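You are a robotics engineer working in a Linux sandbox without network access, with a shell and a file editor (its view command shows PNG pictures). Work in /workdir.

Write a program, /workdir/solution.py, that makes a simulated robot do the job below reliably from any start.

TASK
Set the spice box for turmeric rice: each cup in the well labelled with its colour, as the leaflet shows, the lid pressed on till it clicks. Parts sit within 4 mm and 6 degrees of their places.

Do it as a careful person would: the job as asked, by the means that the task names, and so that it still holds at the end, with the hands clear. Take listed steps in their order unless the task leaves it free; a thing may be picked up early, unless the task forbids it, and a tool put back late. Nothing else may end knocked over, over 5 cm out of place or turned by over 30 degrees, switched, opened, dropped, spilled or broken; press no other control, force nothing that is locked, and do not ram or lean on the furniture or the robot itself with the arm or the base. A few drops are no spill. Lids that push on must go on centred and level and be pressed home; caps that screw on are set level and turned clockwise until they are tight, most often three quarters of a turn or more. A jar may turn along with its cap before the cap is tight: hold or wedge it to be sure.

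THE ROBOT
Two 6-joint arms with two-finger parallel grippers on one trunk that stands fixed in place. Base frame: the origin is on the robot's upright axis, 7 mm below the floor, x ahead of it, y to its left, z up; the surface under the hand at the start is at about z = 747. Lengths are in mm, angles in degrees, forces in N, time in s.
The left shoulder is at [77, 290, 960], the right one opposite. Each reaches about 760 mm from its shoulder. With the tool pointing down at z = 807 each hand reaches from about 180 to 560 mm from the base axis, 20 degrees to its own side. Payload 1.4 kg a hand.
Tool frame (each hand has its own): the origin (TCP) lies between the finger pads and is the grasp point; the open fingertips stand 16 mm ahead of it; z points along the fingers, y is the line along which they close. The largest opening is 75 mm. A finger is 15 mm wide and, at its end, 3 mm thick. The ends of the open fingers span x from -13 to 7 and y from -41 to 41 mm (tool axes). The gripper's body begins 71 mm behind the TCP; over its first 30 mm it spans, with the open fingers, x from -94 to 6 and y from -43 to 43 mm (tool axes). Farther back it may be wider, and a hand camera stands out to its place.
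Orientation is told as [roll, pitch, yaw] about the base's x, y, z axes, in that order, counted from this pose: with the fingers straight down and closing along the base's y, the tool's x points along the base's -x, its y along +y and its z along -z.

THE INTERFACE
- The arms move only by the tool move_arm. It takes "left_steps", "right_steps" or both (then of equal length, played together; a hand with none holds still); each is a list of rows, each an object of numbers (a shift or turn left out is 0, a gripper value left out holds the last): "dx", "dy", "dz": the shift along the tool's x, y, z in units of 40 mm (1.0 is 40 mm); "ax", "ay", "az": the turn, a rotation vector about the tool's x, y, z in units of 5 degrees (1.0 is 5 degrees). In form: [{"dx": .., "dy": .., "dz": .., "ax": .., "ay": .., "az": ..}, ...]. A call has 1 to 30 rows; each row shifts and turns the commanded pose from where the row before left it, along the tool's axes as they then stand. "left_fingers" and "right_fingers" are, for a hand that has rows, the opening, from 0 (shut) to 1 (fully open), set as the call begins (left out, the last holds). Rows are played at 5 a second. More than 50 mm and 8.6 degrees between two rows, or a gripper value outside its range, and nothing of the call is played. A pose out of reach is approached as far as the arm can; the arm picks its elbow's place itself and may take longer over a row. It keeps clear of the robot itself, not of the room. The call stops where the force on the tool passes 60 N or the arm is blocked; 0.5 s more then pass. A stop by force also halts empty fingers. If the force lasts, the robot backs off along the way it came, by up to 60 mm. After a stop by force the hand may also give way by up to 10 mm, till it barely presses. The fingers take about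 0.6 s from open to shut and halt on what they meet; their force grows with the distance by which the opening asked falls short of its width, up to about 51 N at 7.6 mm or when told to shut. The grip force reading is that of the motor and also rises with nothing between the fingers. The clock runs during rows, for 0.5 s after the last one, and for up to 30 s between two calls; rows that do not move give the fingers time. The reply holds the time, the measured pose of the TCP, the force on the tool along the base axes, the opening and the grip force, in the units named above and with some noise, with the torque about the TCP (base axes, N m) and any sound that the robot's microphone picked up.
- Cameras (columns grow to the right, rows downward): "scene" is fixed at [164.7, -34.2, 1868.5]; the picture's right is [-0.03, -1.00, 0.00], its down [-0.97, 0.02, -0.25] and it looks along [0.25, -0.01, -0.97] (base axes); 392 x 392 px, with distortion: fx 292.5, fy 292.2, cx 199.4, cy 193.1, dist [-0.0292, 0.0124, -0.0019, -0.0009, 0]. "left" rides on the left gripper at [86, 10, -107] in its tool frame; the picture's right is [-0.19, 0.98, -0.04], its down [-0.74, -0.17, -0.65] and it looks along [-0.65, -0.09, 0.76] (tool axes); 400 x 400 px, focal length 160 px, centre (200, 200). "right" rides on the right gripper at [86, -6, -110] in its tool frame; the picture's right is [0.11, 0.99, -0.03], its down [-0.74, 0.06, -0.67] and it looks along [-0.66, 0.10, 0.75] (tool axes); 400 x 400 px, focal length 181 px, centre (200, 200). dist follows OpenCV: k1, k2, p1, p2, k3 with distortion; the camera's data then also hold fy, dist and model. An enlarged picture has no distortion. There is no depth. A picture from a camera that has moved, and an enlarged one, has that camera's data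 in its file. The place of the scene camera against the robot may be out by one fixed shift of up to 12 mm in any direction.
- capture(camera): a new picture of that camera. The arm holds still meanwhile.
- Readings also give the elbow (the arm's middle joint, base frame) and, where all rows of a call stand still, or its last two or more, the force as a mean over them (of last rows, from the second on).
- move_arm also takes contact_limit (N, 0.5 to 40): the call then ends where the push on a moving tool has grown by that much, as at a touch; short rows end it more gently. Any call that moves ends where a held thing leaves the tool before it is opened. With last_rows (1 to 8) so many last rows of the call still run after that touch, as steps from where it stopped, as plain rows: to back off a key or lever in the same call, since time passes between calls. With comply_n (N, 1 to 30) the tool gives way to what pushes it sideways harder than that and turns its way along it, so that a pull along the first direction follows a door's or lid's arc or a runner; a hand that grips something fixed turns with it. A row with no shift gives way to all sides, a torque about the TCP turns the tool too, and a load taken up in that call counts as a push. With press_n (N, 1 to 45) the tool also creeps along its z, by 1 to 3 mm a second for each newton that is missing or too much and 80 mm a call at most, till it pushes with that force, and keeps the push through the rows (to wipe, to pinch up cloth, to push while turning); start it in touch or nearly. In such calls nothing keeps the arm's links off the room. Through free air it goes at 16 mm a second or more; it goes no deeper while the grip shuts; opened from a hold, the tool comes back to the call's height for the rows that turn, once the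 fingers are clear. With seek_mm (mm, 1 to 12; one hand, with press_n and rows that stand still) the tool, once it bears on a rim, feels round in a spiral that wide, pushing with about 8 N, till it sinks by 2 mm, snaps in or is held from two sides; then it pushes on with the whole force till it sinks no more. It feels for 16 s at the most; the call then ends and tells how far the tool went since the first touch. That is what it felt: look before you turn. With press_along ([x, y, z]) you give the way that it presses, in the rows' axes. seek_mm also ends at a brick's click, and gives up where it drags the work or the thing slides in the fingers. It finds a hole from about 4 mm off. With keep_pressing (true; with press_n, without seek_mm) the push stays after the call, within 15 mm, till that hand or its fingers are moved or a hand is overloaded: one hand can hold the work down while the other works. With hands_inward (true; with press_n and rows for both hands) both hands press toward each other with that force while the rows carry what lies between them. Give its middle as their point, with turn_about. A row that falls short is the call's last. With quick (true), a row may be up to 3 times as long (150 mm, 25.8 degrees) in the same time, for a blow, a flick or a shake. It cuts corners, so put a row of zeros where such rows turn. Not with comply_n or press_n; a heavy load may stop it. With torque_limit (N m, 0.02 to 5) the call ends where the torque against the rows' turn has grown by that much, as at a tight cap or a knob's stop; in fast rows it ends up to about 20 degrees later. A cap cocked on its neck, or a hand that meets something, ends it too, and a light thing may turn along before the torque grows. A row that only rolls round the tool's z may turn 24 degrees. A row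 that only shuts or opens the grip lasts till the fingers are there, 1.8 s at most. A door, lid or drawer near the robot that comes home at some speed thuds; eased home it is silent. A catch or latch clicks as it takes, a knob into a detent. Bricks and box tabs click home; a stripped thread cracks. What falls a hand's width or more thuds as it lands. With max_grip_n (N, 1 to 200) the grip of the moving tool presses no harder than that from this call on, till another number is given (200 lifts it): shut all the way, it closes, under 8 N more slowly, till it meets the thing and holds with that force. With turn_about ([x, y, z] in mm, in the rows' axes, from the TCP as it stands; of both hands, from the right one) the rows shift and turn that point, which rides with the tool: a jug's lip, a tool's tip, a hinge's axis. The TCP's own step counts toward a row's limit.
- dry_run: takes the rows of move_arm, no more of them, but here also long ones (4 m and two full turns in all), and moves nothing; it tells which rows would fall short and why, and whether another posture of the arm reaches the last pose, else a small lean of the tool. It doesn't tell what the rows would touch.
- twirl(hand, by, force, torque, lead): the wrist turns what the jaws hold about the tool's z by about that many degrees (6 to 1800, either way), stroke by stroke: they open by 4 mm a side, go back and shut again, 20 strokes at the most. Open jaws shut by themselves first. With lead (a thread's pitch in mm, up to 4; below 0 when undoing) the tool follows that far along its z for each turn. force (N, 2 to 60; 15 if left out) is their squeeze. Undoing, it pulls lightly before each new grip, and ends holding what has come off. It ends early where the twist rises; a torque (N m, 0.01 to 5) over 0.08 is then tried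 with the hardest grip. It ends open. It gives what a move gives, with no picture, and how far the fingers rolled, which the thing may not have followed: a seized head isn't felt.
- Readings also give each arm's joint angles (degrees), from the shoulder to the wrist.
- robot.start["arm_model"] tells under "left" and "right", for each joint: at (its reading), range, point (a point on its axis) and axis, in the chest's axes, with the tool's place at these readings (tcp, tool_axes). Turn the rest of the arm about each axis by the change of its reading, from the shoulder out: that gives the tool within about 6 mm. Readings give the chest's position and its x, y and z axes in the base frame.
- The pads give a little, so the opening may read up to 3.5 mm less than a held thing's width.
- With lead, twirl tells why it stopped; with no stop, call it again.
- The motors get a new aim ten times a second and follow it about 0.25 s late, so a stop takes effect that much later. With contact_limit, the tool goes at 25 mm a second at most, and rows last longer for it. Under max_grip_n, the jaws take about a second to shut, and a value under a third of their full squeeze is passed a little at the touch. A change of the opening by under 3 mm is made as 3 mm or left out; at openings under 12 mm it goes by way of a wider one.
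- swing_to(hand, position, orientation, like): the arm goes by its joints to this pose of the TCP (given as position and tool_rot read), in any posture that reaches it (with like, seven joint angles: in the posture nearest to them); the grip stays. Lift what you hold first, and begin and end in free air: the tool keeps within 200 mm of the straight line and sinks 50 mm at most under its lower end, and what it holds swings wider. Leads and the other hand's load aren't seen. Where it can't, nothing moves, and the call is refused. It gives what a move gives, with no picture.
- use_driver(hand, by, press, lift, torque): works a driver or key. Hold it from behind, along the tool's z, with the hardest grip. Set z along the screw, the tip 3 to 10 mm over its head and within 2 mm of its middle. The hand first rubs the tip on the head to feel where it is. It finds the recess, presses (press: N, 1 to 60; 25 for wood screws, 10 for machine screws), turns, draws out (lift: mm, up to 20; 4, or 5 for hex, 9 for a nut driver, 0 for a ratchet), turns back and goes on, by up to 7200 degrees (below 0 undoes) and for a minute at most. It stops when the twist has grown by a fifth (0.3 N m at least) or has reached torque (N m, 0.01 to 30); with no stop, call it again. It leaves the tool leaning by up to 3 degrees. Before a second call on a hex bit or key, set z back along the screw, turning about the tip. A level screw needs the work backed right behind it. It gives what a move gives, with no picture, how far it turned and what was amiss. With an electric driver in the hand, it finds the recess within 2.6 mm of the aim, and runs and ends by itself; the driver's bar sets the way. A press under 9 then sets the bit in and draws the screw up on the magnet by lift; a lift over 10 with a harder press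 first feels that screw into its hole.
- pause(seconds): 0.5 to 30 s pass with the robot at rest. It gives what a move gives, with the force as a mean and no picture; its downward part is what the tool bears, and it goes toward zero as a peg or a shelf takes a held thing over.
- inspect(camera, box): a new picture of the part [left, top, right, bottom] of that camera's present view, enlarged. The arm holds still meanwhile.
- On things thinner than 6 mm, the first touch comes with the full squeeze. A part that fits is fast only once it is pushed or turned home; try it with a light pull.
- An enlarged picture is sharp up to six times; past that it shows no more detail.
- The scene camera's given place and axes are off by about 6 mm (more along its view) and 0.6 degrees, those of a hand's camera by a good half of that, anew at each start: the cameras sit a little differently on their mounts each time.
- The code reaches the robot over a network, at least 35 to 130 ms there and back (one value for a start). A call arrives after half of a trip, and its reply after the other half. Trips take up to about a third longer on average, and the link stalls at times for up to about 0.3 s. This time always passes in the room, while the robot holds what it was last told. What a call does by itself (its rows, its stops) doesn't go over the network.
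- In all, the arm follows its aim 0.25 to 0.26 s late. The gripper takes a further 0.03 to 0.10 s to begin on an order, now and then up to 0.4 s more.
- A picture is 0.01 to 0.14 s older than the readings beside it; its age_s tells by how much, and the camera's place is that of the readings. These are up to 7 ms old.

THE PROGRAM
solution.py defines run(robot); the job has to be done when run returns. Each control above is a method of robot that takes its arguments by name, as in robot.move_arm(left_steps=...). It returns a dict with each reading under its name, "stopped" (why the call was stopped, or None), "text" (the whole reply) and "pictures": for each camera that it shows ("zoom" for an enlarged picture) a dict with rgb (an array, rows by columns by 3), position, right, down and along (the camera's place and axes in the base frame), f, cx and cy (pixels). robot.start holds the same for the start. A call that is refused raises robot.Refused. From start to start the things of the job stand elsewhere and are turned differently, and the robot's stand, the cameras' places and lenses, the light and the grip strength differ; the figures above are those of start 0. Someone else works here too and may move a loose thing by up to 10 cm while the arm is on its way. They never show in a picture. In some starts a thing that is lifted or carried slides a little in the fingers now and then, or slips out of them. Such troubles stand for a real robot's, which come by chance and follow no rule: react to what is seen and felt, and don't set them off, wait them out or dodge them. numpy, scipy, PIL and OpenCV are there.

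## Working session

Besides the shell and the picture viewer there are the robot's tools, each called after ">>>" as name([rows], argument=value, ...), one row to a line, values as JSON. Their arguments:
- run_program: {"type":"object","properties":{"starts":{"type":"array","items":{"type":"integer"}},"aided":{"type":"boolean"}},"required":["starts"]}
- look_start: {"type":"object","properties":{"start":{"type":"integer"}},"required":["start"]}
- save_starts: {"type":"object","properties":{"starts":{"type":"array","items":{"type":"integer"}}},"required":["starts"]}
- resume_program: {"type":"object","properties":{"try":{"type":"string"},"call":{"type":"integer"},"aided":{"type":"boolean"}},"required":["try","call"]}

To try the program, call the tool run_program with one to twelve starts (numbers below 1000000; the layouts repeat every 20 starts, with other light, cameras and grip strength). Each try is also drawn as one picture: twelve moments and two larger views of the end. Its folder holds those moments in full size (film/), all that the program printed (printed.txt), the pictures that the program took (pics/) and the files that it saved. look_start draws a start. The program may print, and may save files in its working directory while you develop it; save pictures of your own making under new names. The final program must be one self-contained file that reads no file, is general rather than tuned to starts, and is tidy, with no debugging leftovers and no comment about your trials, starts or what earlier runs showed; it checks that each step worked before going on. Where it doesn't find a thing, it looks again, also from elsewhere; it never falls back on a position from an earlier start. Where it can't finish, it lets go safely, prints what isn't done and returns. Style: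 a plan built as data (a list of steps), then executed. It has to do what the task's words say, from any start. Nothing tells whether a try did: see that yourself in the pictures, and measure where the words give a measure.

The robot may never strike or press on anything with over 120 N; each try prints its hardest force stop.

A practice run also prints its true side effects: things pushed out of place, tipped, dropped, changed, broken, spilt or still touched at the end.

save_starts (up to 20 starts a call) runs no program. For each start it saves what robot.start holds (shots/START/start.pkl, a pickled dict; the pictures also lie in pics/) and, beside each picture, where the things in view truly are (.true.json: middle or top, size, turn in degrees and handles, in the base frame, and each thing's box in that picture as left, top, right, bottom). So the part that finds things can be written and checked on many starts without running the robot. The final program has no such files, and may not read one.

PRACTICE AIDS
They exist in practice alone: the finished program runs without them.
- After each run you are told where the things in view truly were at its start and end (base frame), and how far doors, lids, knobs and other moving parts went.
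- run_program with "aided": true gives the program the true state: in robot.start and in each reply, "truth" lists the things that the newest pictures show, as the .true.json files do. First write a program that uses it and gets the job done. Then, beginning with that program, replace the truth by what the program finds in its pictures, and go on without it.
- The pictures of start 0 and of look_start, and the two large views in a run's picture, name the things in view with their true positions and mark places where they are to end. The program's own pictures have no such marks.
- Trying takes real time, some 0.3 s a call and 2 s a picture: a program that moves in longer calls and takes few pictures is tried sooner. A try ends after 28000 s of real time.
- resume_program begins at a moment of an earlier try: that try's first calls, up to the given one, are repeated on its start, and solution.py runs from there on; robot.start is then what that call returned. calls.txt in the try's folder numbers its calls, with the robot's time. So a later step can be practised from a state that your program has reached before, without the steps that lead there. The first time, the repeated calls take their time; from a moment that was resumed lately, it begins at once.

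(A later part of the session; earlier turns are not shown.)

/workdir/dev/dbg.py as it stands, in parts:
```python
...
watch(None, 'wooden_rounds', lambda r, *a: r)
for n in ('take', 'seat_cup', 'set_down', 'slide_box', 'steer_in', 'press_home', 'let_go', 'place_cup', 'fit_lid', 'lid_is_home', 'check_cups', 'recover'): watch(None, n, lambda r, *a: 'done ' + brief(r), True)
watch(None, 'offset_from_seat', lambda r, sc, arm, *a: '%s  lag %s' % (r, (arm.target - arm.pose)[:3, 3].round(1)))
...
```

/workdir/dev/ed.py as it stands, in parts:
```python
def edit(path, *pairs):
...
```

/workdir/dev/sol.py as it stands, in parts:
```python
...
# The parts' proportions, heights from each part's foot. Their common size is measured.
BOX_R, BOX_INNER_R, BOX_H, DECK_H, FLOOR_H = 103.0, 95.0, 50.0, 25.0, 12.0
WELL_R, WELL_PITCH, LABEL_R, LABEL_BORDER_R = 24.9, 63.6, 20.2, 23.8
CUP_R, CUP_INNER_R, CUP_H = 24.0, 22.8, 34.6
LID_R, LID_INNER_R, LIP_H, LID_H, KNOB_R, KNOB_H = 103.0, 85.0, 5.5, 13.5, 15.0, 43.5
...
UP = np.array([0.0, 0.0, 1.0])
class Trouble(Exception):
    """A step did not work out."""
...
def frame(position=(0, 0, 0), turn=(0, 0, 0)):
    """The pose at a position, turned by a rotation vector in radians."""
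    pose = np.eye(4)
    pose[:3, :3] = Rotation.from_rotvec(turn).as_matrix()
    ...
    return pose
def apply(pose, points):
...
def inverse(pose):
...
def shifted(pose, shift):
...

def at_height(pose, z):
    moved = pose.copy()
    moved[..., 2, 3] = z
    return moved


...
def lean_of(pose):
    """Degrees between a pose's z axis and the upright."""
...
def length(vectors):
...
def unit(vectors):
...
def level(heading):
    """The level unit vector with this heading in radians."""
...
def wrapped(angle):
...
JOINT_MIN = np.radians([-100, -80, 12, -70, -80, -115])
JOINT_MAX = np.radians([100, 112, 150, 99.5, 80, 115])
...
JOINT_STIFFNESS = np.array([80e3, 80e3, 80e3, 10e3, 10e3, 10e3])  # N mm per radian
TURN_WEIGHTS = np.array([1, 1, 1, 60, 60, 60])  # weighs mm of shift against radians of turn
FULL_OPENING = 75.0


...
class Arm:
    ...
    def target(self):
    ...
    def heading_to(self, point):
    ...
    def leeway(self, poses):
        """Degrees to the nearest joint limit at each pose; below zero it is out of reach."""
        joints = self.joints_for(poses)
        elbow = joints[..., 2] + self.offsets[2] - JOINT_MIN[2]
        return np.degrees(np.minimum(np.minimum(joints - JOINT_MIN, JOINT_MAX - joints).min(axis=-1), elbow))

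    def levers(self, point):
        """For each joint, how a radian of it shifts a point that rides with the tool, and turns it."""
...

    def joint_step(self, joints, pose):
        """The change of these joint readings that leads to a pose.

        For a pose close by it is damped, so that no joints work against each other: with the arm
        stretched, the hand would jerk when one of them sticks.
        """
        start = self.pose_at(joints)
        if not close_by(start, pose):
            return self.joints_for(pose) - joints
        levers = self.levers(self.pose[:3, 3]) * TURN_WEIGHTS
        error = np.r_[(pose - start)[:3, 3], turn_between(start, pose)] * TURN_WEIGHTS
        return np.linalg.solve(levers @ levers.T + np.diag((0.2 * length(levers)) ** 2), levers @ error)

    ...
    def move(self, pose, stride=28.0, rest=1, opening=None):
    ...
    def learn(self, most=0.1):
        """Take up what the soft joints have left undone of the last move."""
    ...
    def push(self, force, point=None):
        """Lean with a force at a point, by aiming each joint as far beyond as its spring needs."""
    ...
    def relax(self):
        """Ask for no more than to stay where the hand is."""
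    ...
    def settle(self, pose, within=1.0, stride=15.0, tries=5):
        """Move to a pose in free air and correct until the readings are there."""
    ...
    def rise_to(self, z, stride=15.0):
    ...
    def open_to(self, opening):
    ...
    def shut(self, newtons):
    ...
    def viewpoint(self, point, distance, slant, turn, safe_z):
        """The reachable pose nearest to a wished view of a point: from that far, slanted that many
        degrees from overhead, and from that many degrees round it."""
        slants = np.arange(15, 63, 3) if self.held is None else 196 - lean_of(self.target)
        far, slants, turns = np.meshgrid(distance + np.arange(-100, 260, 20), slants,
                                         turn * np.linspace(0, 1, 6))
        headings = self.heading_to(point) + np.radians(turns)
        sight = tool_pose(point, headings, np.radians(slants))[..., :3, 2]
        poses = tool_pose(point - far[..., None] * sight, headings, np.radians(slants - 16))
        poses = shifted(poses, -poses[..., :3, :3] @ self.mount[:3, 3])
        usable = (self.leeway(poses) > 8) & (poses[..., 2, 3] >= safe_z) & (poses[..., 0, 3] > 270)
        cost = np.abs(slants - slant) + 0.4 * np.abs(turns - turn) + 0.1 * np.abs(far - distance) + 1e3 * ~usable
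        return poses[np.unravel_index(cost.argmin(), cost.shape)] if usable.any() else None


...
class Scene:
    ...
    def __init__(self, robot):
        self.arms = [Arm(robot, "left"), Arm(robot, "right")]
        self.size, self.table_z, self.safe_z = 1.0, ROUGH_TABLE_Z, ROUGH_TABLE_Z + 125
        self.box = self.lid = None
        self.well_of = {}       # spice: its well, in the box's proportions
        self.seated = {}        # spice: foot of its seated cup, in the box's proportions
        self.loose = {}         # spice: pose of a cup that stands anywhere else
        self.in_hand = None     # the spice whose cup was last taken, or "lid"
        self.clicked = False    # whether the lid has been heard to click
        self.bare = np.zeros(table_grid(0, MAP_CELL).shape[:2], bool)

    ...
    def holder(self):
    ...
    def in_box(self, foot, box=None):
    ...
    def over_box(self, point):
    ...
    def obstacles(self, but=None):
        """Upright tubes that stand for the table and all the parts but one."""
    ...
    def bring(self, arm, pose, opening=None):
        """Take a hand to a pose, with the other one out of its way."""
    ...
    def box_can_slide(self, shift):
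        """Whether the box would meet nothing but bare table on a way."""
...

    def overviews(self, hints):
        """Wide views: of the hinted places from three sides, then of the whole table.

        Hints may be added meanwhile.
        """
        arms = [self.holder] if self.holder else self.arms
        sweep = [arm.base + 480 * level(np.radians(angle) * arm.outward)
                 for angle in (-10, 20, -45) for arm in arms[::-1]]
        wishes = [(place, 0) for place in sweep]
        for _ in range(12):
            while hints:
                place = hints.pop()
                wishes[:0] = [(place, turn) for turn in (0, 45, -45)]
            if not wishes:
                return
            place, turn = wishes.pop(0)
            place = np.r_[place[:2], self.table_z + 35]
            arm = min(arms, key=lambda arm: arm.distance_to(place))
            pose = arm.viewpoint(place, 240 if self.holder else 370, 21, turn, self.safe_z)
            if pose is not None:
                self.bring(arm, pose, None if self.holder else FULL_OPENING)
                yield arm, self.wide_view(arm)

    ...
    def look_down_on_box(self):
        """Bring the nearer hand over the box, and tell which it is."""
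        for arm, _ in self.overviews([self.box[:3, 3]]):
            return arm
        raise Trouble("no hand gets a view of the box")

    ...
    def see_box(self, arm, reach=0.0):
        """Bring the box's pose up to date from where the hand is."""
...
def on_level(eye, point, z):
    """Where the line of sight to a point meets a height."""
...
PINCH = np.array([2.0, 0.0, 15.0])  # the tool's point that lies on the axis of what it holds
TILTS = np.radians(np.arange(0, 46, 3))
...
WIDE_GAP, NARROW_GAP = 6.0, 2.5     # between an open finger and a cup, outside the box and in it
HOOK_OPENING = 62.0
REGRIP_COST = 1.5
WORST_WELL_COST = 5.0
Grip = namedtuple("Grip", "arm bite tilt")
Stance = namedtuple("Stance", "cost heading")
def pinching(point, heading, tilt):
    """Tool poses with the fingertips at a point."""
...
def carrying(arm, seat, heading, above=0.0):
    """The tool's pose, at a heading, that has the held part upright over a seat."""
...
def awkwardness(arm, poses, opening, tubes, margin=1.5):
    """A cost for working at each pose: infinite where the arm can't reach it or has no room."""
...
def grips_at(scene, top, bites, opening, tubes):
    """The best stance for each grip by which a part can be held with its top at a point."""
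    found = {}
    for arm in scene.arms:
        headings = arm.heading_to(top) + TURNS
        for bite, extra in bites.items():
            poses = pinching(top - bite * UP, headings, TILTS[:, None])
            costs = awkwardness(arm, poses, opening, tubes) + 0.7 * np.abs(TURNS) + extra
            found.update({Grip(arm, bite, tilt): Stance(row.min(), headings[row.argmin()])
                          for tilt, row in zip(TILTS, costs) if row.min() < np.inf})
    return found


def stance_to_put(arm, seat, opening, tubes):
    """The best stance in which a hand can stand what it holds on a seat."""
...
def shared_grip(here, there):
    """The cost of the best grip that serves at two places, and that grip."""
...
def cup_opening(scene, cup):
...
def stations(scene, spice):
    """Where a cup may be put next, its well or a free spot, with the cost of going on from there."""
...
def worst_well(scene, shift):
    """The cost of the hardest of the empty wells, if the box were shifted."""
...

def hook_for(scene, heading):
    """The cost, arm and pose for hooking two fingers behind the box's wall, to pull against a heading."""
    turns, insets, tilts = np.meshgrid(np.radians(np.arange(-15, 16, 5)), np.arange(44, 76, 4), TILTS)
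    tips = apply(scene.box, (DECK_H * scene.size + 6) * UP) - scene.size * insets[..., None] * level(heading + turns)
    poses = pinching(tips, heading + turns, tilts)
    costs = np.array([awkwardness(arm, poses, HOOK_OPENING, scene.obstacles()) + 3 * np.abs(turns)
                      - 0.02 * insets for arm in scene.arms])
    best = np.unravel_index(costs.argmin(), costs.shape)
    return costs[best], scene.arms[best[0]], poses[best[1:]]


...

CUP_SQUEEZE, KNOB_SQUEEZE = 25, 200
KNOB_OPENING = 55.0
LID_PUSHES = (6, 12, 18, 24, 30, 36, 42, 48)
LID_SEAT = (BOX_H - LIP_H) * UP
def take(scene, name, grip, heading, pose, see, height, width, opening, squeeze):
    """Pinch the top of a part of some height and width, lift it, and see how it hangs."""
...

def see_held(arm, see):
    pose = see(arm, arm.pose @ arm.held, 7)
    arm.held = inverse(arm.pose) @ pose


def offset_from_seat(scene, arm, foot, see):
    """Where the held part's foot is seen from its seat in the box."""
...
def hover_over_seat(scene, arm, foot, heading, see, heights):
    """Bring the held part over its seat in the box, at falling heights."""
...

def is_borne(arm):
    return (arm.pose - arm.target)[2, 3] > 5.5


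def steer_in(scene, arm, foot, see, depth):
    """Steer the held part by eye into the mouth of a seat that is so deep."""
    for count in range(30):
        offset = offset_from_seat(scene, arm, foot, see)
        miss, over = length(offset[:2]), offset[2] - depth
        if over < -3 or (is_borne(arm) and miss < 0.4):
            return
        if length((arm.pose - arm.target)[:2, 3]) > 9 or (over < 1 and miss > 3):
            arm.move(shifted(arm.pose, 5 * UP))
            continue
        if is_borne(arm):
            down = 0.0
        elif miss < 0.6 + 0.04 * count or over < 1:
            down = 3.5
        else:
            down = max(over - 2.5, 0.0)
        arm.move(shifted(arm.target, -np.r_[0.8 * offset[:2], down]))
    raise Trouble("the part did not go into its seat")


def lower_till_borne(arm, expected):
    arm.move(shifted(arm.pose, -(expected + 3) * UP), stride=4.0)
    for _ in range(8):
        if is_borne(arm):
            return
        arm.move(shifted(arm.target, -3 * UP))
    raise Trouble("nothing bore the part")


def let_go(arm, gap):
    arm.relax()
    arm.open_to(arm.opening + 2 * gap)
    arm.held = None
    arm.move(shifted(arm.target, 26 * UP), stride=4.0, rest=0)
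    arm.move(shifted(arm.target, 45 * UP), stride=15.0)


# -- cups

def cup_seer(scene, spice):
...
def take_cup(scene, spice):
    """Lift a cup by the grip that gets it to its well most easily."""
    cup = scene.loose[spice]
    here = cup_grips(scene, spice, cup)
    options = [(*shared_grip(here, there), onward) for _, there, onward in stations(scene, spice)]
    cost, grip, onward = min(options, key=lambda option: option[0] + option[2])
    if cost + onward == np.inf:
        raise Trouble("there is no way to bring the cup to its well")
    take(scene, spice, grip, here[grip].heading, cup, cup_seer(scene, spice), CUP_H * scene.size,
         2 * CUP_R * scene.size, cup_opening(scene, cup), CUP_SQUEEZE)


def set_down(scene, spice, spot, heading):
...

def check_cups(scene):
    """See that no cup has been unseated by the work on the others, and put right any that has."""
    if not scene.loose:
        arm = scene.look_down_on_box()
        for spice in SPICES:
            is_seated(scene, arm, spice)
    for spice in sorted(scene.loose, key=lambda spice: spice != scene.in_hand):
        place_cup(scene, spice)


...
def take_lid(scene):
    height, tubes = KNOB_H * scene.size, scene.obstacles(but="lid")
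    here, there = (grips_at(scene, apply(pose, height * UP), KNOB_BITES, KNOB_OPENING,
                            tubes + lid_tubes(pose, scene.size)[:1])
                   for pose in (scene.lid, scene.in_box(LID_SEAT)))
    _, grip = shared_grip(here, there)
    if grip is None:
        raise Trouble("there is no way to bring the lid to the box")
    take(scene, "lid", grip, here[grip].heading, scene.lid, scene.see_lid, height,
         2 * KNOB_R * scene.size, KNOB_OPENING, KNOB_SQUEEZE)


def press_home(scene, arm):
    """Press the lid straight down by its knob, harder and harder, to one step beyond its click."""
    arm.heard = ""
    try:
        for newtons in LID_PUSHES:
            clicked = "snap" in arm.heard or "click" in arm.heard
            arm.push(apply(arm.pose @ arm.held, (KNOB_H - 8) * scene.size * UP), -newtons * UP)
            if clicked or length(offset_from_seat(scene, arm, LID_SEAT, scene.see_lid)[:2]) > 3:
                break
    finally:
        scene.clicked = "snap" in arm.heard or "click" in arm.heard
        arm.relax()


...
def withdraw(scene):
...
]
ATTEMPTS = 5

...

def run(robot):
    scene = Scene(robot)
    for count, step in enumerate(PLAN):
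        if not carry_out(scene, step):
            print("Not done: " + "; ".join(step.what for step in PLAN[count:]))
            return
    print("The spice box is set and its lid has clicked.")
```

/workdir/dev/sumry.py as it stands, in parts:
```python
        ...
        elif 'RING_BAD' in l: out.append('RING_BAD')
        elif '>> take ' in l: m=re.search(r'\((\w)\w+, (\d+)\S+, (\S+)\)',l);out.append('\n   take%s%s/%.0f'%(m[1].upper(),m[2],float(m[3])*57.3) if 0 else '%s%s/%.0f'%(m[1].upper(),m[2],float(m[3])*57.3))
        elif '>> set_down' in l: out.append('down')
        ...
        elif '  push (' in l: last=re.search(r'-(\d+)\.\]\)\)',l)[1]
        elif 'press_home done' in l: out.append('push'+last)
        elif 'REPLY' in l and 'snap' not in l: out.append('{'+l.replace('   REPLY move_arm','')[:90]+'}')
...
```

```bash
cd /workdir/dev && python3 - <<'E'
from ed import edit
edit('src/a_head.py',
'def at_height(','''def at_position(pose, position):
    return shifted(pose, position - pose[:3, 3])


def at_height(''')
edit('src/c_arm.py',
'FULL_OPENING = 75.0\n','CROSSBAR_X, CROSSBAR_Z = 177.0, 872.0  # front and top of the bar that carries the arms\nFULL_OPENING = 75.0\n',
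'''        return np.degrees(np.minimum(np.minimum(joints - JOINT_MIN, JOINT_MAX - joints).min(axis=-1), elbow))
''','''        angle = np.minimum(np.minimum(joints - JOINT_MIN, JOINT_MAX - joints).min(axis=-1), elbow)
        corners = [(x, y, -70, 1) for x in (6, -94) for y in (-62, 62)] + [self.mount[:, 3] + (23, 0, 0, 0)]
        corners = poses @ np.transpose(corners)
        clear = ((corners[..., 0, :] > CROSSBAR_X) | (corners[..., 2, :] > CROSSBAR_Z)).all(axis=-1)
        return np.where(clear, np.degrees(angle), -1.0)
''',
'''    def joint_step(''','''    def bearing(self):
        """The force with which the hand leans on something below it, judged by how it trails its goal."""
        softness = (self.levers(self.pose[:3, 3])[:, 2] ** 2 / JOINT_STIFFNESS).sum()
        return ((self.pose - self.target)[2, 3] - 3.0) / softness

    def joint_step(''',
'''        usable = (self.leeway(poses) > 8) & (poses[..., 2, 3] >= safe_z) & (poses[..., 0, 3] > 270)''',
'''        usable = (self.leeway(poses) > 8) & (poses[..., 2, 3] >= safe_z) & (poses[..., 0, 3] > 250)''')
edit('src/d_scene.py',
'''        self.clicked = False ''','''        self.grips_used = []    # (spice, grip) for each time that a cup was reached for
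        self.offers = 0         # how often the cup in hand has been brought to its well
        self.clicked = False ''')
edit('src/e_reach.py',
'HOOK_OPENING = 62.0\n','WALL_BITE, WALL_OPENING = 14.0, 21.0\n',
('def hook_for',None),'''def wall_grip(scene):
    """The best way to pinch the box's wall: cost, grip, heading and the point on its top."""
    rounds, sides, tilts = np.meshgrid(np.radians(np.arange(110, 251, 5)), (-1, 1), TILTS)
    tops = apply(scene.box, BOX_H * scene.size * UP) + scene.size * (BOX_R + BOX_INNER_R) / 2 * level(rounds)
    headings = wrapped(rounds + sides * np.pi / 2)
    poses = pinching(tops - WALL_BITE * UP, headings, tilts)
    costs = np.array([awkwardness(arm, poses, WALL_OPENING, scene.obstacles()) + np.abs(rounds - np.pi)
                      for arm in scene.arms])
    side, *best = np.unravel_index(costs.argmin(), costs.shape)
    tilt, heading, top = (values[tuple(best)] for values in (tilts, headings, tops))
    return costs.min(), Grip(scene.arms[side], WALL_BITE, tilt), heading, top


def plan_pull(scene):
    """The shortest free shift of the box that brings its wells within reach, and their cost then."""
    headings = np.linspace(*(arm.heading_to(scene.box[:3, 3]) for arm in scene.arms), 5)
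    best = (np.inf, None)
    for distance in range(30, 211, 15):
        for shift in -distance * level(headings):
            if scene.box_can_slide(shift):
                best = min(best, (worst_well(scene, shift), shift), key=lambda option: option[0])
        if best[0] < 0.85 * WORST_WELL_COST:
            break
    return best


''')
edit('src/f_skills.py',
'CUP_SQUEEZE, KNOB_SQUEEZE = 25, 200\n','CUP_SQUEEZE, WALL_SQUEEZE, KNOB_SQUEEZE = 25, 40, 200\n',
('LID_PUSHES =','def see_held'),'''CUP_PUSHES, LID_PUSHES = (2, 4, 7, 10), (6, 12, 18, 24, 30, 36, 42, 48)
LID_SEAT = 46.5 * UP
NEARLY_DOWN = 2.5   # a part seen less than this over its seat is in it
LEAST_BITE = 6.0    # a cup that has slid till it hangs by less gets a new grip


def pinch(scene, grip, heading, pose, see, top, width, opening, squeeze):
    """Pinch a part of some width below a point on its top. Tells the part's pose."""
    arm = grip.arm

    def above(mm):
        return pinching(apply(pose, top - grip.bite * UP) + mm * UP, heading, grip.tilt)

    scene.bring(arm, above(55), opening)
    pose = see(arm, pose, 16)
    for mm in (grip.bite + 8, 0):
        for _ in range(4):
            arm.settle(above(mm), 1.2, stride=8.0, tries=2)
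            pose = see(arm, pose, 5)
            miss = length((arm.pose - above(mm))[:3, 3] * (1, 1, 0.7))
            if not 2.0 < miss < 12:
                break
        if miss > 5:
            raise Trouble("the fingers did not get round the part")
    arm.shut(squeeze)
    if abs(arm.opening - width) > 4:
        arm.open_to(opening)
        raise Trouble("the fingers did not close on the part")
    return pose


def lift(scene, arm, name, pose, see):
    """Lift a pinched part and see how it hangs."""
    scene.in_hand, scene.offers, arm.held = name, 0, inverse(arm.pose) @ pose
    see_held(arm, see)
    arm.settle(shifted(arm.target, 45 * UP), 2.5, stride=10.0, tries=3)
    see_held(arm, see)


''',
('def is_borne','def let_go'),'''def steer_in(scene, arm, foot, see, depth):
    """Steer the held part by eye down into a seat that is so deep, till it is there or borne."""
    upright = arm.target
    for count in range(30):
        offset = offset_from_seat(scene, arm, foot, see)
        miss, over = length(offset[:2]), offset[2] - depth
        centred = miss < (2.5 if over < -2 else 0.7 + 0.06 * count)
        if centred and (offset[2] < NEARLY_DOWN or (over < 1.5 and arm.bearing() > 1.5)):
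            return
        if arm.bearing() > 6 or length((arm.pose - arm.target)[:2, 3]) > 12 or (over < 1 and miss > 3.5):
            arm.relax()
            step = 7 * UP
        else:
            step = -np.r_[0.8 * offset[:2], 4.0 if centred else max(over - 2.5, 0.0)]
        arm.move(at_position(upright, arm.target[:3, 3] + step))
    raise Trouble("the part did not go into its seat")


def lower_till_borne(arm, expected):
    arm.move(shifted(arm.target, -expected * UP), stride=4.0)
    for _ in range(8):
        before = arm.pose[2, 3]
        arm.push(-2.5 * UP)
        if before - arm.pose[2, 3] < 0.8:
            return
    raise Trouble("nothing bore the part")


''',
'''# -- cups
''','''def set_down(scene, spot, heading, see):
    """Stand the held part on the table and let go of it. Tells the part's pose."""
    arm = scene.holder
    scene.bring(arm, carrying(arm, spot, heading, 30))
    see_held(arm, see)
    arm.settle(carrying(arm, spot, heading, 12), 2.5, stride=8.0, tries=2)
    lower_till_borne(arm, 13)
    pose = frame((arm.pose @ arm.held)[:3, 3])
    let_go(arm, WIDE_GAP)
    return pose


# -- the box

def draw_box_nearer(scene):
    """Slide the box toward the arms if a well is out of their reach."""
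    def see(arm, guess, reach):
        scene.box = guess
        scene.see_box(arm, reach)
        return scene.box

    worst = worst_well(scene, np.zeros(3))
    if worst < WORST_WELL_COST:
        return
    (cost, shift), (grip_cost, grip, heading, top) = plan_pull(scene), wall_grip(scene)
    if cost < worst - 0.5 and grip_cost < np.inf:
        pinch(scene, grip, heading, scene.box, see, apply(inverse(scene.box), top),
              (BOX_R - BOX_INNER_R) * scene.size, WALL_OPENING, WALL_SQUEEZE)
        slide_box(scene, grip.arm, shift, see)


def slide_box(scene, arm, shift, see):
    start, free_trim, held, way = arm.target, arm.trim, inverse(arm.pose) @ scene.box, unit(shift)
    try:
        for _ in range(int(length(shift) / 6) + 15):
            done = (arm.pose - start)[:3, 3] @ way
            if done > length(shift):
                break
            arm.move(shifted(start, (done + 10) * way + 2 * UP), stride=6.0)
            arm.learn(most=0.35)
    finally:
        arm.trim = free_trim
        arm.relax()
        guess = arm.pose @ held
        let_go(arm, (WALL_OPENING - arm.opening) / 2)
    see(arm, guess, 16)


# -- cups
''',
('    options = [(*shared_grip(here, there), onward) for','def check_cups'),'''    for name, used in scene.grips_used:
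        if name == spice:
            here = {grip: Stance(cost + 0.4 * (grip.arm is used.arm) + (grip == used), heading)
                    for grip, (cost, heading) in here.items()}
    options = [(*shared_grip(here, there), onward) for _, there, onward in stations(scene, spice)]
    cost, grip, onward = min(options, key=lambda option: option[0] + option[2])
    if cost + onward == np.inf:
        raise Trouble("there is no way to bring the cup to its well")
    scene.grips_used.append((spice, grip))
    see = cup_seer(scene, spice)
    cup = pinch(scene, grip, here[grip].heading, cup, see, CUP_H * scene.size * UP,
                2 * CUP_R * scene.size, cup_opening(scene, cup), CUP_SQUEEZE)
    lift(scene, grip.arm, spice, cup, see)


def seat_cup(scene, spice, heading):
    arm, well, see = scene.holder, scene.well_of[spice], cup_seer(scene, spice)
    rim, depth = (BOX_H - FLOOR_H) * scene.size, (DECK_H - FLOOR_H) * scene.size
    scene.offers += 1
    hover_over_seat(scene, arm, well, heading, see, (rim + 22, rim + 6, depth + 6))
    steer_in(scene, arm, well, see, depth)
    for newtons in CUP_PUSHES:
        arm.push(-newtons * UP)
        if offset_from_seat(scene, arm, well, see)[2] < NEARLY_DOWN + 0.3 * newtons:
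            break
    else:
        raise Trouble("the cup did not go down into its well")
    let_go(arm, NARROW_GAP + 0.5)
    if not is_seated(scene, arm, spice):
        raise Trouble("the cup does not sit right in its well")


def is_seated(scene, arm, spice):
    """Look at a cup that seems to be in its well, and book it as seated or as loose."""
    well = scene.well_of[spice]
    scene.seated.setdefault(spice, well)
    scene.loose.pop(spice, None)
    try:
        scene.see_box(arm, 12)
    finally:
        scene.loose[spice] = scene.in_box(scene.seated.pop(spice))
    cup = scene.loose[spice] = cup_seer(scene, spice)(arm, scene.loose[spice], 4)
    eye, rim = apply(inverse(scene.in_box(well)), [apply(arm.pose, arm.mount[:3, 3]),
                                                   apply(cup, CUP_H * scene.size * UP)]) / scene.size
    aside = on_level(eye, rim, CUP_H) - CUP_H * UP
    if length(aside) < 3.5 and abs(rim[2] - CUP_H) < 7 and lean_of(inverse(scene.box) @ cup) < 7:
        scene.seated[spice] = well + aside
        del scene.loose[spice]
    return spice in scene.seated


def next_station(scene, spice, may_seat):
    """Where the cup in hand is best put, and at what heading."""
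    arm, tubes = scene.holder, scene.obstacles(but=spice)
    options = [(stance_to_put(arm, seat, cup_opening(scene, seat), tubes),
                min(onward, 100) + 200 * (scene.over_box(seat[:3, 3]) and not may_seat), seat)
               for seat, _, onward in stations(scene, spice)]
    stance, _, seat = min(options, key=lambda option: option[0].cost + option[1])
    if stance.cost == np.inf:
        raise Trouble("there is nowhere to put the cup")
    return seat, stance.heading


def place_cup(scene, spice):
    """Bring a cup into its well, by way of a free spot where one grip can't do it."""
    if scene.holder is None and length((scene.loose[spice] - scene.in_box(scene.well_of[spice]))[:3, 3]) < 10:
        if is_seated(scene, scene.look_down_on_box(), spice):
            return
    for _ in range(5):
        if scene.holder is None:
            draw_box_nearer(scene)
            take_cup(scene, spice)
        bite = CUP_H * scene.size - apply(inverse(scene.holder.held), PINCH)[2]
        seat, heading = next_station(scene, spice, may_seat=bite > LEAST_BITE and scene.offers < 3)
        if scene.over_box(seat[:3, 3]):
            return seat_cup(scene, spice, heading)
        scene.loose[spice] = set_down(scene, seat, heading, cup_seer(scene, spice))
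    raise Trouble("no grip on the cup reaches its well")


''',
'''    take(scene, "lid", grip, here[grip].heading, scene.lid, scene.see_lid, height,
         2 * KNOB_R * scene.size, KNOB_OPENING, KNOB_SQUEEZE)
''','''    scene.lid = pinch(scene, grip, here[grip].heading, scene.lid, scene.see_lid, height * UP,
                      2 * KNOB_R * scene.size, KNOB_OPENING, KNOB_SQUEEZE)
    lift(scene, grip.arm, "lid", scene.lid, scene.see_lid)
''',
'arm.push(apply(arm.pose @ arm.held, (KNOB_H - 8) * scene.size * UP), -newtons * UP)','arm.push(-newtons * UP, apply(arm.pose @ arm.held, (KNOB_H - 8) * scene.size * UP))')
edit('src/d_scene.py',
'    def overviews(self, hints):','    def overviews(self, hints, distance=370):',
'240 if self.holder else 370','240 if self.holder else distance',
'''        """Bring the nearer hand over the box, and tell which it is."""
        for arm, _ in self.overviews([self.box[:3, 3]]):''','''        """Bring the nearer hand over the box, and tell which it is."""
        for arm, _ in self.overviews([self.box[:3, 3]], 240):''')
edit('src/g_plan.py','ATTEMPTS = 5','ATTEMPTS = 7',
'''    for arm in scene.arms:
        arm.rise_to''','''    for arm in scene.arms:
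        if arm.strain.any():
            arm.relax()
        arm.rise_to''',
'def run(robot):','''def give_up(scene):
    """Put down what is in hand and take the hands away."""
    arm = scene.holder
    try:
        if arm is not None and scene.clicked:
            let_go(arm, 2 * WIDE_GAP)
        elif arm is not None:
            arm.rise_to(scene.safe_z, stride=8.0)
            if scene.in_hand == "lid":
                spot, heading = scene.lid, stance_to_put(arm, scene.lid, KNOB_OPENING, []).heading
            else:
                spot, heading = next_station(scene, scene.in_hand, may_seat=False)
            set_down(scene, spot, heading, lambda arm, guess, reach: guess)
        withdraw(scene)
    except Trouble as trouble:
        print(f"letting go: {trouble}")


def run(robot):''',
'''            print("Not done''','''            give_up(scene)
            print("Not done''')
edit('dev/dbg.py',"('take', 'seat_cup'","('pinch', 'seat_cup'")
edit('dev/sumry.py',"'>> take '","'>> pinch '","re.search(r'-(\\d+)\\.\\]\\)\\)',l)[1]","max(last or 0,abs(float(re.search(r'([-\\d.]+)\\s*\\]\\)',l)[1])))","'push'+last","'push%d'%last",
"        elif 'press_home done'","        elif '>> seat_cup' in l or '>> press_home' in l: last=0\n        elif 'seat_cup done' in l and last>2: out.append('p%d'%last)\n        elif 'press_home done'")
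E
cd .. && sed -i 's/BOX_H, DECK_H, FLOOR_H = 103.0, 95.0, 50.0, 25.0, 12.0/BOX_H, DECK_H, FLOOR_H = 103.0, 95.0, 50.0, 25.0, 12.0/' src/a_head.py && ./build.sh dev/dbg.py && python3 -m pyflakes dev/sol.py 2>&1 | head
```

```text
python3.13: No module named pyflakes
```

>>> run_program(starts=[8,11,12,17,18,19,15,14], aided=true)

```text
start 8: the program ran to its end; ended at 873 s after 793 calls; force stops 0; side effects: none; picture: runs/018_start8/film.png
truly, at the start (base frame, mm): spice box middle [625.0, 33.0, 766.0], turned -119.0 degrees; turmeric cup middle [467.0, -231.0, 763.0], turned -133.0 degrees; mustard seed cup middle [419.0, -293.0, 763.0], turned 154.0 degrees; urad dal cup middle [661.0, -235.0, 763.0], turned -2.0 degrees; chilli powder cup middle [571.0, -347.0, 763.0], turned 2.0 degrees; curry leaf cup middle [502.0, -335.0, 763.0], turned 152.0 degrees; peanut cup middle [516.0, -166.0, 763.0], turned -30.0 degrees; cumin cup middle [551.0, -243.0, 763.0], turned -45.0 degrees; spice box lid middle [598.0, 344.0, 763.0], turned 39.0 degrees; napkin middle [456.0, -531.0, 763.0], its own corners [[462.0, -513.0, 741.0], [421.0, -625.0, 749.0], [453.0, -650.0, 741.0], [559.0, -437.0, 741.0]], 30% lying open; spice cup tray middle [550.0, -260.0, 747.0], turned -117.0 degrees
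truly, at the end (base frame, mm): spice box middle [566.0, 54.0, 766.0], turned -122.0 degrees; turmeric cup middle [565.0, 55.0, 770.0], turned -75.0 degrees; mustard seed cup middle [621.0, 19.0, 770.0], turned -122.0 degrees; urad dal cup middle [623.0, 84.0, 770.0], turned 89.0 degrees; chilli powder cup middle [569.0, 120.0, 770.0], turned 31.0 degrees; curry leaf cup middle [510.0, 89.0, 770.0], turned -133.0 degrees; peanut cup middle [507.0, 24.0, 770.0], turned -20.0 degrees; cumin cup middle [562.0, -10.0, 770.0], turned -11.0 degrees; spice box lid middle [566.0, 54.0, 808.0], turned 8.0 degrees; napkin middle [456.0, -531.0, 763.0], its own corners [[462.0, -513.0, 741.0], [421.0, -625.0, 749.0], [453.0, -650.0, 741.0], [559.0, -437.0, 741.0]], 30% lying open; spice cup tray middle [550.0, -260.0, 747.0], turned -117.0 degrees
press the lid on till it clicks: the left arm was stopped: stopped in row 5 (left hand): the held thing left the tool; the commanded pose is now the measured one
The spice box is set and its lid has clicked.

start 11: the program ran to its end; ended at 790 s after 750 calls; force stops 0; side effects: none; picture: runs/018_start11/film.png
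truly, at the start (base frame, mm): spice box middle [445.0, 179.0, 775.0], turned 151.0 degrees; turmeric cup middle [566.0, -96.0, 771.0], turned 157.0 degrees; mustard seed cup middle [486.0, -13.0, 771.0], turned 69.0 degrees; urad dal cup middle [620.0, -32.0, 771.0], turned 70.0 degrees; chilli powder cup middle [581.0, -199.0, 771.0], turned 1.0 degrees; curry leaf cup middle [662.0, -158.0, 771.0], turned 3.0 degrees; peanut cup middle [483.0, -209.0, 771.0], turned 117.0 degrees; cumin cup middle [495.0, -134.0, 771.0], turned 140.0 degrees; spice box lid middle [414.0, 534.0, 771.0], turned 96.0 degrees; napkin middle [606.0, -373.0, 773.0], its own corners [[603.0, -354.0, 750.0], [619.0, -472.0, 758.0], [659.0, -479.0, 750.0], [653.0, -242.0, 750.0]], 30% lying open
truly, at the end (base frame, mm): spice box middle [445.0, 179.0, 775.0], turned 151.0 degrees; turmeric cup middle [445.0, 179.0, 779.0], turned -149.0 degrees; mustard seed cup middle [414.0, 123.0, 779.0], turned 96.0 degrees; urad dal cup middle [478.0, 125.0, 779.0], turned 92.0 degrees; chilli powder cup middle [509.0, 180.0, 779.0], turned 82.0 degrees; curry leaf cup middle [477.0, 234.0, 779.0], turned 143.0 degrees; peanut cup middle [412.0, 233.0, 779.0], turned 158.0 degrees; cumin cup middle [382.0, 178.0, 779.0], turned -158.0 degrees; spice box lid middle [445.0, 179.0, 815.0], turned 45.0 degrees; napkin middle [606.0, -373.0, 773.0], its own corners [[603.0, -354.0, 750.0], [619.0, -472.0, 758.0], [659.0, -479.0, 750.0], [653.0, -242.0, 750.0]], 30% lying open
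The spice box is set and its lid has clicked.

start 12: the program ran to its end; ended at 722 s after 693 calls; force stops 0; side effects: none; picture: runs/018_start12/film.png
truly, at the start (base frame, mm): spice box middle [445.0, 211.0, 756.0], turned -164.0 degrees; turmeric cup middle [470.0, -134.0, 752.0], turned -171.0 degrees; mustard seed cup middle [604.0, -72.0, 752.0], turned -81.0 degrees; urad dal cup middle [566.0, 61.0, 752.0], turned -101.0 degrees; chilli powder cup middle [496.0, -34.0, 752.0], turned -11.0 degrees; curry leaf cup middle [530.0, -112.0, 752.0], turned 76.0 degrees; peanut cup middle [402.0, -8.0, 752.0], turned -79.0 degrees; cumin cup middle [434.0, -75.0, 752.0], turned -166.0 degrees; spice box lid middle [523.0, 515.0, 753.0], turned 178.0 degrees; napkin middle [488.0, -384.0, 754.0], its own corners [[489.0, -366.0, 732.0], [476.0, -484.0, 739.0], [512.0, -501.0, 732.0], [566.0, -269.0, 732.0]], 30% lying open
truly, at the end (base frame, mm): spice box middle [445.0, 211.0, 756.0], turned -164.0 degrees; turmeric cup middle [443.0, 211.0, 760.0], turned -81.0 degrees; mustard seed cup middle [463.0, 150.0, 760.0], turned -75.0 degrees; urad dal cup middle [505.0, 196.0, 760.0], turned -88.0 degrees; chilli powder cup middle [488.0, 256.0, 760.0], turned 57.0 degrees; curry leaf cup middle [426.0, 271.0, 760.0], turned 88.0 degrees; peanut cup middle [382.0, 226.0, 760.0], turned -49.0 degrees; cumin cup middle [402.0, 165.0, 760.0], turned -82.0 degrees; spice box lid middle [445.0, 211.0, 797.0], turned 139.0 degrees; napkin middle [488.0, -384.0, 754.0], its own corners [[489.0, -366.0, 732.0], [476.0, -484.0, 739.0], [512.0, -501.0, 732.0], [566.0, -269.0, 732.0]], 30% lying open
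put the turmeric cup in its well: the cup is not where it was
The spice box is set and its lid has clicked.

start 17: the program ran to its end; ended at 764 s after 832 calls; force stops 0; side effects: none; picture: runs/018_start17/film.png
truly, at the start (base frame, mm): spice box middle [443.0, 38.0, 776.0], turned 82.0 degrees; turmeric cup middle [678.0, -269.0, 772.0], turned 112.0 degrees; mustard seed cup middle [586.0, -339.0, 772.0], turned 81.0 degrees; urad dal cup middle [594.0, -221.0, 772.0], turned -113.0 degrees; chilli powder cup middle [632.0, -141.0, 772.0], turned -134.0 degrees; curry leaf cup middle [477.0, -173.0, 772.0], turned -43.0 degrees; peanut cup middle [519.0, -349.0, 772.0], turned 7.0 degrees; cumin cup middle [502.0, -237.0, 772.0], turned -90.0 degrees; spice box lid middle [406.0, 377.0, 773.0], turned -139.0 degrees; napkin middle [544.0, -534.0, 771.0], its own corners [[544.0, -515.0, 749.0], [540.0, -634.0, 757.0], [578.0, -647.0, 749.0], [612.0, -412.0, 749.0]], 30% lying open
truly, at the end (base frame, mm): spice box middle [443.0, 38.0, 776.0], turned 82.0 degrees; turmeric cup middle [442.0, 39.0, 781.0], turned 150.0 degrees; mustard seed cup middle [373.0, 47.0, 781.0], turned 73.0 degrees; urad dal cup middle [398.0, -18.0, 781.0], turned -70.0 degrees; chilli powder cup middle [469.0, -28.0, 781.0], turned -41.0 degrees; curry leaf cup middle [514.0, 28.0, 781.0], turned -24.0 degrees; peanut cup middle [486.0, 93.0, 781.0], turned 36.0 degrees; cumin cup middle [416.0, 103.0, 781.0], turned 0.0 degrees; spice box lid middle [443.0, 38.0, 822.0], turned 172.0 degrees; napkin middle [544.0, -534.0, 771.0], its own corners [[544.0, -515.0, 749.0], [540.0, -634.0, 757.0], [578.0, -647.0, 749.0], [612.0, -412.0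, 749.0]], 30% lying open; spice cup tray middle [574.0, -234.0, 755.0], turned -73.0 degrees
put the urad dal cup in its well: the cup is not where it was
put the urad dal cup in its well: the cup is not where it was
put the urad dal cup in its well: the cup is not where it was
put the mustard seed cup in its well: the cup is not where it was
The spice box is set and its lid has clicked.

start 18: the program ran to its end; ended at 755 s after 726 calls; force stops 0; side effects: none; picture: runs/018_start18/film.png
truly, at the start (base frame, mm): spice box middle [562.0, 14.0, 761.0], turned -95.0 degrees; turmeric cup middle [431.0, -145.0, 757.0], turned -91.0 degrees; mustard seed cup middle [500.0, -231.0, 757.0], turned 6.0 degrees; urad dal cup middle [464.0, -301.0, 757.0], turned -45.0 degrees; chilli powder cup middle [572.0, -209.0, 757.0], turned 21.0 degrees; curry leaf cup middle [548.0, -346.0, 757.0], turned -158.0 degrees; peanut cup middle [413.0, -225.0, 757.0], turned -55.0 degrees; cumin cup middle [396.0, -303.0, 757.0], turned -126.0 degrees; spice box lid middle [634.0, 289.0, 757.0], turned 168.0 degrees; spice cup tray middle [492.0, -238.0, 742.0], turned -109.0 degrees; napkin middle [410.0, -499.0, 758.0], its own corners [[415.0, -481.0, 736.0], [374.0, -592.0, 744.0], [405.0, -617.0, 736.0], [513.0, -405.0, 736.0]], 30% lying open
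truly, at the end (base frame, mm): spice box middle [562.0, 14.0, 761.0], turned -95.0 degrees; turmeric cup middle [561.0, 14.0, 765.0], turned -71.0 degrees; mustard seed cup middle [628.0, 9.0, 765.0], turned 16.0 degrees; urad dal cup middle [599.0, 68.0, 765.0], turned 70.0 degrees; chilli powder cup middle [534.0, 73.0, 765.0], turned 56.0 degrees; curry leaf cup middle [497.0, 20.0, 765.0], turned -156.0 degrees; peanut cup middle [524.0, -40.0, 765.0], turned -28.0 degrees; cumin cup middle [591.0, -45.0, 765.0], turned -66.0 degrees; spice box lid middle [562.0, 14.0, 803.0], turned 139.0 degrees; napkin middle [410.0, -499.0, 758.0], its own corners [[415.0, -481.0, 736.0], [374.0, -592.0, 744.0], [405.0, -617.0, 736.0], [513.0, -405.0, 736.0]], 30% lying open; spice cup tray middle [492.0, -238.0, 742.0], turned -109.0 degrees
put the cumin cup in its well: the cup is not where it was
The spice box is set and its lid has clicked.

start 19: the program ran to its end; ended at 568 s after 606 calls; force stops 0; side effects: none; picture: runs/018_start19/film.png
truly, at the start (base frame, mm): spice box middle [541.0, -41.0, 770.0], turned -72.0 degrees; turmeric cup middle [422.0, -400.0, 766.0], turned -138.0 degrees; mustard seed cup middle [391.0, -293.0, 766.0], turned 40.0 degrees; urad dal cup middle [484.0, -315.0, 766.0], turned 105.0 degrees; chilli powder cup middle [566.0, -310.0, 766.0], turned -72.0 degrees; curry leaf cup middle [506.0, -411.0, 766.0], turned -93.0 degrees; peanut cup middle [444.0, -218.0, 766.0], turned 139.0 degrees; cumin cup middle [365.0, -367.0, 766.0], turned -2.0 degrees; spice box lid middle [609.0, 269.0, 767.0], turned 159.0 degrees; napkin middle [363.0, -610.0, 766.0], its own corners [[369.0, -592.0,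 744.0], [329.0, -704.0, 751.0], [360.0, -729.0, 744.0], [466.0, -515.0, 744.0]], 30% lying open; spice cup tray middle [468.0, -326.0, 749.0], turned -118.0 degrees
truly, at the end (base frame, mm): spice box middle [540.0, -41.0, 770.0], turned -72.0 degrees; turmeric cup middle [541.0, -40.0, 775.0], turned -93.0 degrees; mustard seed cup middle [607.0, -20.0, 775.0], turned 93.0 degrees; urad dal cup middle [555.0, 28.0, 775.0], turned 161.0 degrees; chilli powder cup middle [488.0, 6.0, 775.0], turned -89.0 degrees; curry leaf cup middle [475.0, -63.0, 775.0], turned -59.0 degrees; peanut cup middle [526.0, -110.0, 775.0], turned -165.0 degrees; cumin cup middle [593.0, -88.0, 775.0], turned -1.0 degrees; spice box lid middle [540.0, -41.0, 816.0], turned 126.0 degrees; spice cup tray middle [468.0, -326.0, 749.0], turned -118.0 degrees; napkin middle [363.0, -610.0, 766.0], its own corners [[369.0, -592.0, 744.0], [329.0, -704.0, 751.0], [360.0, -729.0, 744.0], [466.0, -515.0, 744.0]], 30% lying open
The spice box is set and its lid has clicked.

start 15: the program ran to its end; ended at 872 s after 816 calls; force stops 0; side effects: none; picture: runs/018_start15/film.png
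truly, at the start (base frame, mm): spice box middle [549.0, 51.0, 762.0], turned -122.0 degrees; turmeric cup middle [518.0, -245.0, 758.0], turned -36.0 degrees; mustard seed cup middle [441.0, -269.0, 758.0], turned 178.0 degrees; urad dal cup middle [427.0, -346.0, 758.0], turned 82.0 degrees; chilli powder cup middle [596.0, -326.0, 758.0], turned 7.0 degrees; curry leaf cup middle [601.0, -196.0, 758.0], turned 139.0 degrees; peanut cup middle [452.0, -164.0, 758.0], turned -71.0 degrees; cumin cup middle [534.0, -324.0, 758.0], turned -104.0 degrees; spice box lid middle [590.0, 329.0, 759.0], turned 6.0 degrees; napkin middle [432.0, -551.0, 760.0], its own corners [[436.0, -533.0, 738.0], [400.0, -646.0, 746.0], [433.0, -670.0, 738.0], [531.0, -453.0, 738.0]], 30% lying open; spice cup tray middle [524.0, -254.0, 743.0], turned -88.0 degrees
truly, at the end (base frame, mm): spice box middle [549.0, 51.0, 762.0], turned -122.0 degrees; turmeric cup middle [549.0, 52.0, 766.0], turned 33.0 degrees; mustard seed cup middle [602.0, 18.0, 766.0], turned -146.0 degrees; urad dal cup middle [604.0, 79.0, 766.0], turned -152.0 degrees; chilli powder cup middle [551.0, 113.0, 766.0], turned 26.0 degrees; curry leaf cup middle [498.0, 84.0, 766.0], turned -166.0 degrees; peanut cup middle [495.0, 23.0, 766.0], turned -64.0 degrees; cumin cup middle [546.0, -10.0, 766.0], turned -77.0 degrees; spice box lid middle [549.0, 51.0, 802.0], turned -25.0 degrees; napkin middle [432.0, -551.0, 760.0], its own corners [[436.0, -533.0, 738.0], [400.0, -646.0, 746.0], [433.0, -670.0, 738.0], [531.0, -453.0, 738.0]], 30% lying open; spice cup tray middle [524.0, -254.0, 743.0], turned -88.0 degrees
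put the urad dal cup in its well: the cup is not where it was
The spice box is set and its lid has clicked.

start 14: the program ran to its end; ended at 773 s after 691 calls; force stops 0; side effects: none; picture: runs/018_start14/film.png
truly, at the start (base frame, mm): spice box middle [518.0, 99.0, 760.0], turned -10.0 degrees; turmeric cup middle [464.0, -210.0, 756.0], turned 116.0 degrees; mustard seed cup middle [639.0, -240.0, 756.0], turned -56.0 degrees; urad dal cup middle [455.0, -297.0, 756.0], turned -32.0 degrees; chilli powder cup middle [546.0, -289.0, 756.0], turned -1.0 degrees; curry leaf cup middle [417.0, -146.0, 756.0], turned -21.0 degrees; peanut cup middle [520.0, -181.0, 756.0], turned 173.0 degrees; cumin cup middle [568.0, -91.0, 756.0], turned 117.0 degrees; spice box lid middle [390.0, 417.0, 756.0], turned 77.0 degrees; spice cup tray middle [528.0, -201.0, 741.0], turned -74.0 degrees; napkin middle [580.0, -481.0, 758.0], its own corners [[578.0, -462.0, 736.0], [584.0, -581.0, 744.0], [622.0, -592.0, 736.0], [639.0, -354.0, 736.0]], 30% lying open
truly, at the end (base frame, mm): spice box middle [518.0, 99.0, 760.0], turned -10.0 degrees; turmeric cup middle [517.0, 100.0, 763.0], turned 179.0 degrees; mustard seed cup middle [529.0, 160.0, 763.0], turned -46.0 degrees; urad dal cup middle [471.0, 139.0, 763.0], turned 30.0 degrees; chilli powder cup middle [461.0, 79.0, 763.0], turned 21.0 degrees; curry leaf cup middle [506.0, 39.0, 763.0], turned -70.0 degrees; peanut cup middle [566.0, 59.0, 763.0], turned -120.0 degrees; cumin cup middle [575.0, 121.0, 763.0], turned -167.0 degrees; spice box lid middle [518.0, 99.0, 800.0], turned 33.0 degrees; napkin middle [580.0, -481.0, 758.0], its own corners [[578.0, -462.0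, 736.0], [584.0, -581.0, 744.0], [622.0, -592.0, 736.0], [639.0, -354.0, 736.0]], 30% lying open; spice cup tray middle [528.0, -201.0, 741.0], turned -74.0 degrees
The spice box is set and its lid has clicked.
```

```bash
cd /workdir && python3 dev/sumry.py 018
```

```text
018_start11 cal 206.5 205.0 1.31 lead 0.30 lead 0.50 R17/15 down L17/12 in9; R17/30 down L17/15 in6; R17/21 in10; p7 R17/30 down L17/15 in14; R17/12 down L17/12 in6; R17/12 down L17/12 in7; R17/12 down L17/12 in9; L23/12 in9; push30 [750] END real 1106 s
018_start12 cal 205.9 206.0 1.07 lead 0.39 lead 0.55 R17/12 down L17/12 !![78]see_cup the cup is not where it was cup sup 0.21/185 at [280.4 -92.7 731.6] lean 6.1 lead 0.53 L17/15 in6; L17/21 in8; R17/30 down L17/12 in6; R17/12 down L17/12 in15; L17/24 in9; L17/15 in9; L17/12 in7; L23/12 in4; push24 [693] END real 1011 s
018_start14 cal 198.2 200.0 1.97 lead 0.32 lead 0.48 R17/12 down L17/12 in7; R17/12 down L17/12 in8; R17/27 down L17/12 in6; L17/24 in6; R17/21 in11; R17/21 down L17/18 in4; R17/12 down L17/24 in9; L23/12 in4; push30 [691] END real 1062 s
018_start15 cal 199.9 201.0 0.93 lead 0.19 lead 0.51 R17/12 down L17/21 in7; R17/12 down L17/30 !![174]see_cup the cup is not where it was cup sup 0.13/187 at [316.6 -48.2 734.4] lean 2.8 lead 0.53 L17/33 in12; R17/12 down L17/36 in10; R17/21 down L17/12 in13; R17/18 down L17/18 in9; R17/12 down L17/27 in4; R17/18 in6; L23/24 in10; push30 [816] END real 1165 s
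018_start17 cal 224.4 230.0 1.76 lead 0.19 lead 0.62 R17/33 in7; R17/18 !![184]see_cup the cup is not where it was cup sup 0.51/153 at [390.9 -15.7 768.5] lean 0.6 !![212]see_cup the cup is not where it was cup sup 0.49/157 at [390.6 -16.3 771.4] lean 0.5 !![249]see_cup the cup is not where it was cup sup 0.49/156 at [391.5 -15.4 769. ] lean 0.4 down R17/12 in12; R17/15 !![349]see_cup the cup is not where it was cup sup 0.22/158 at [ 574.5 -331.8 774.2] lean 5.6 lead 0.62 R17/21 in7; R17/24 in16; R17/27 in12; R17/21 in4; R17/27 in17; L23/12 in7; push30 [832] END real 1144 s
018_start18 cal 210.7 211.0 1.18 lead 0.31 lead 0.48 L17/27 in17; R17/12 down L17/33 in6; R13/39 in9; R17/21 in6; R17/12 down L17/15 in13; R17/36 !![456]see_cup the cup is not where it was cup sup 0.21/186 at [ 381.4 -304.8 738.2] lean 6.0 lead 0.44 R17/12 down L17/36 in8; R17/15 in11; L23/27 in5; push30 [726] END real 1073 s
018_start19 cal 224.9 226.0 1.06 lead 0.33 lead 0.53 R17/18 in11; R17/30 in6; R17/33 in7; R17/12 in13; R17/15 in11; R17/27 in9; R17/12 in7; L23/30 in9; push30 [606] END real 866 s
018_start8 cal 211.9 211.0 0.93 lead 0.25 lead 0.51 L14/24 SLIDE R17/12 down L17/24 in5; R17/33 down L17/33 in7; R17/12 down L17/39 in10; R17/12 down L17/12 in12; R17/12 down L17/24 in6; R17/12 down L17/30 in4; R17/21 in10; L23/24 {[723]  stopped in row 5 (left hand): the held thing left the tool; the commanded pose is n} !![723]fit_lid the left arm was stopped: stopped in row 5 (left hand): the held thing left the to L23/24 in5; push30 [793] END real 1142 s
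```

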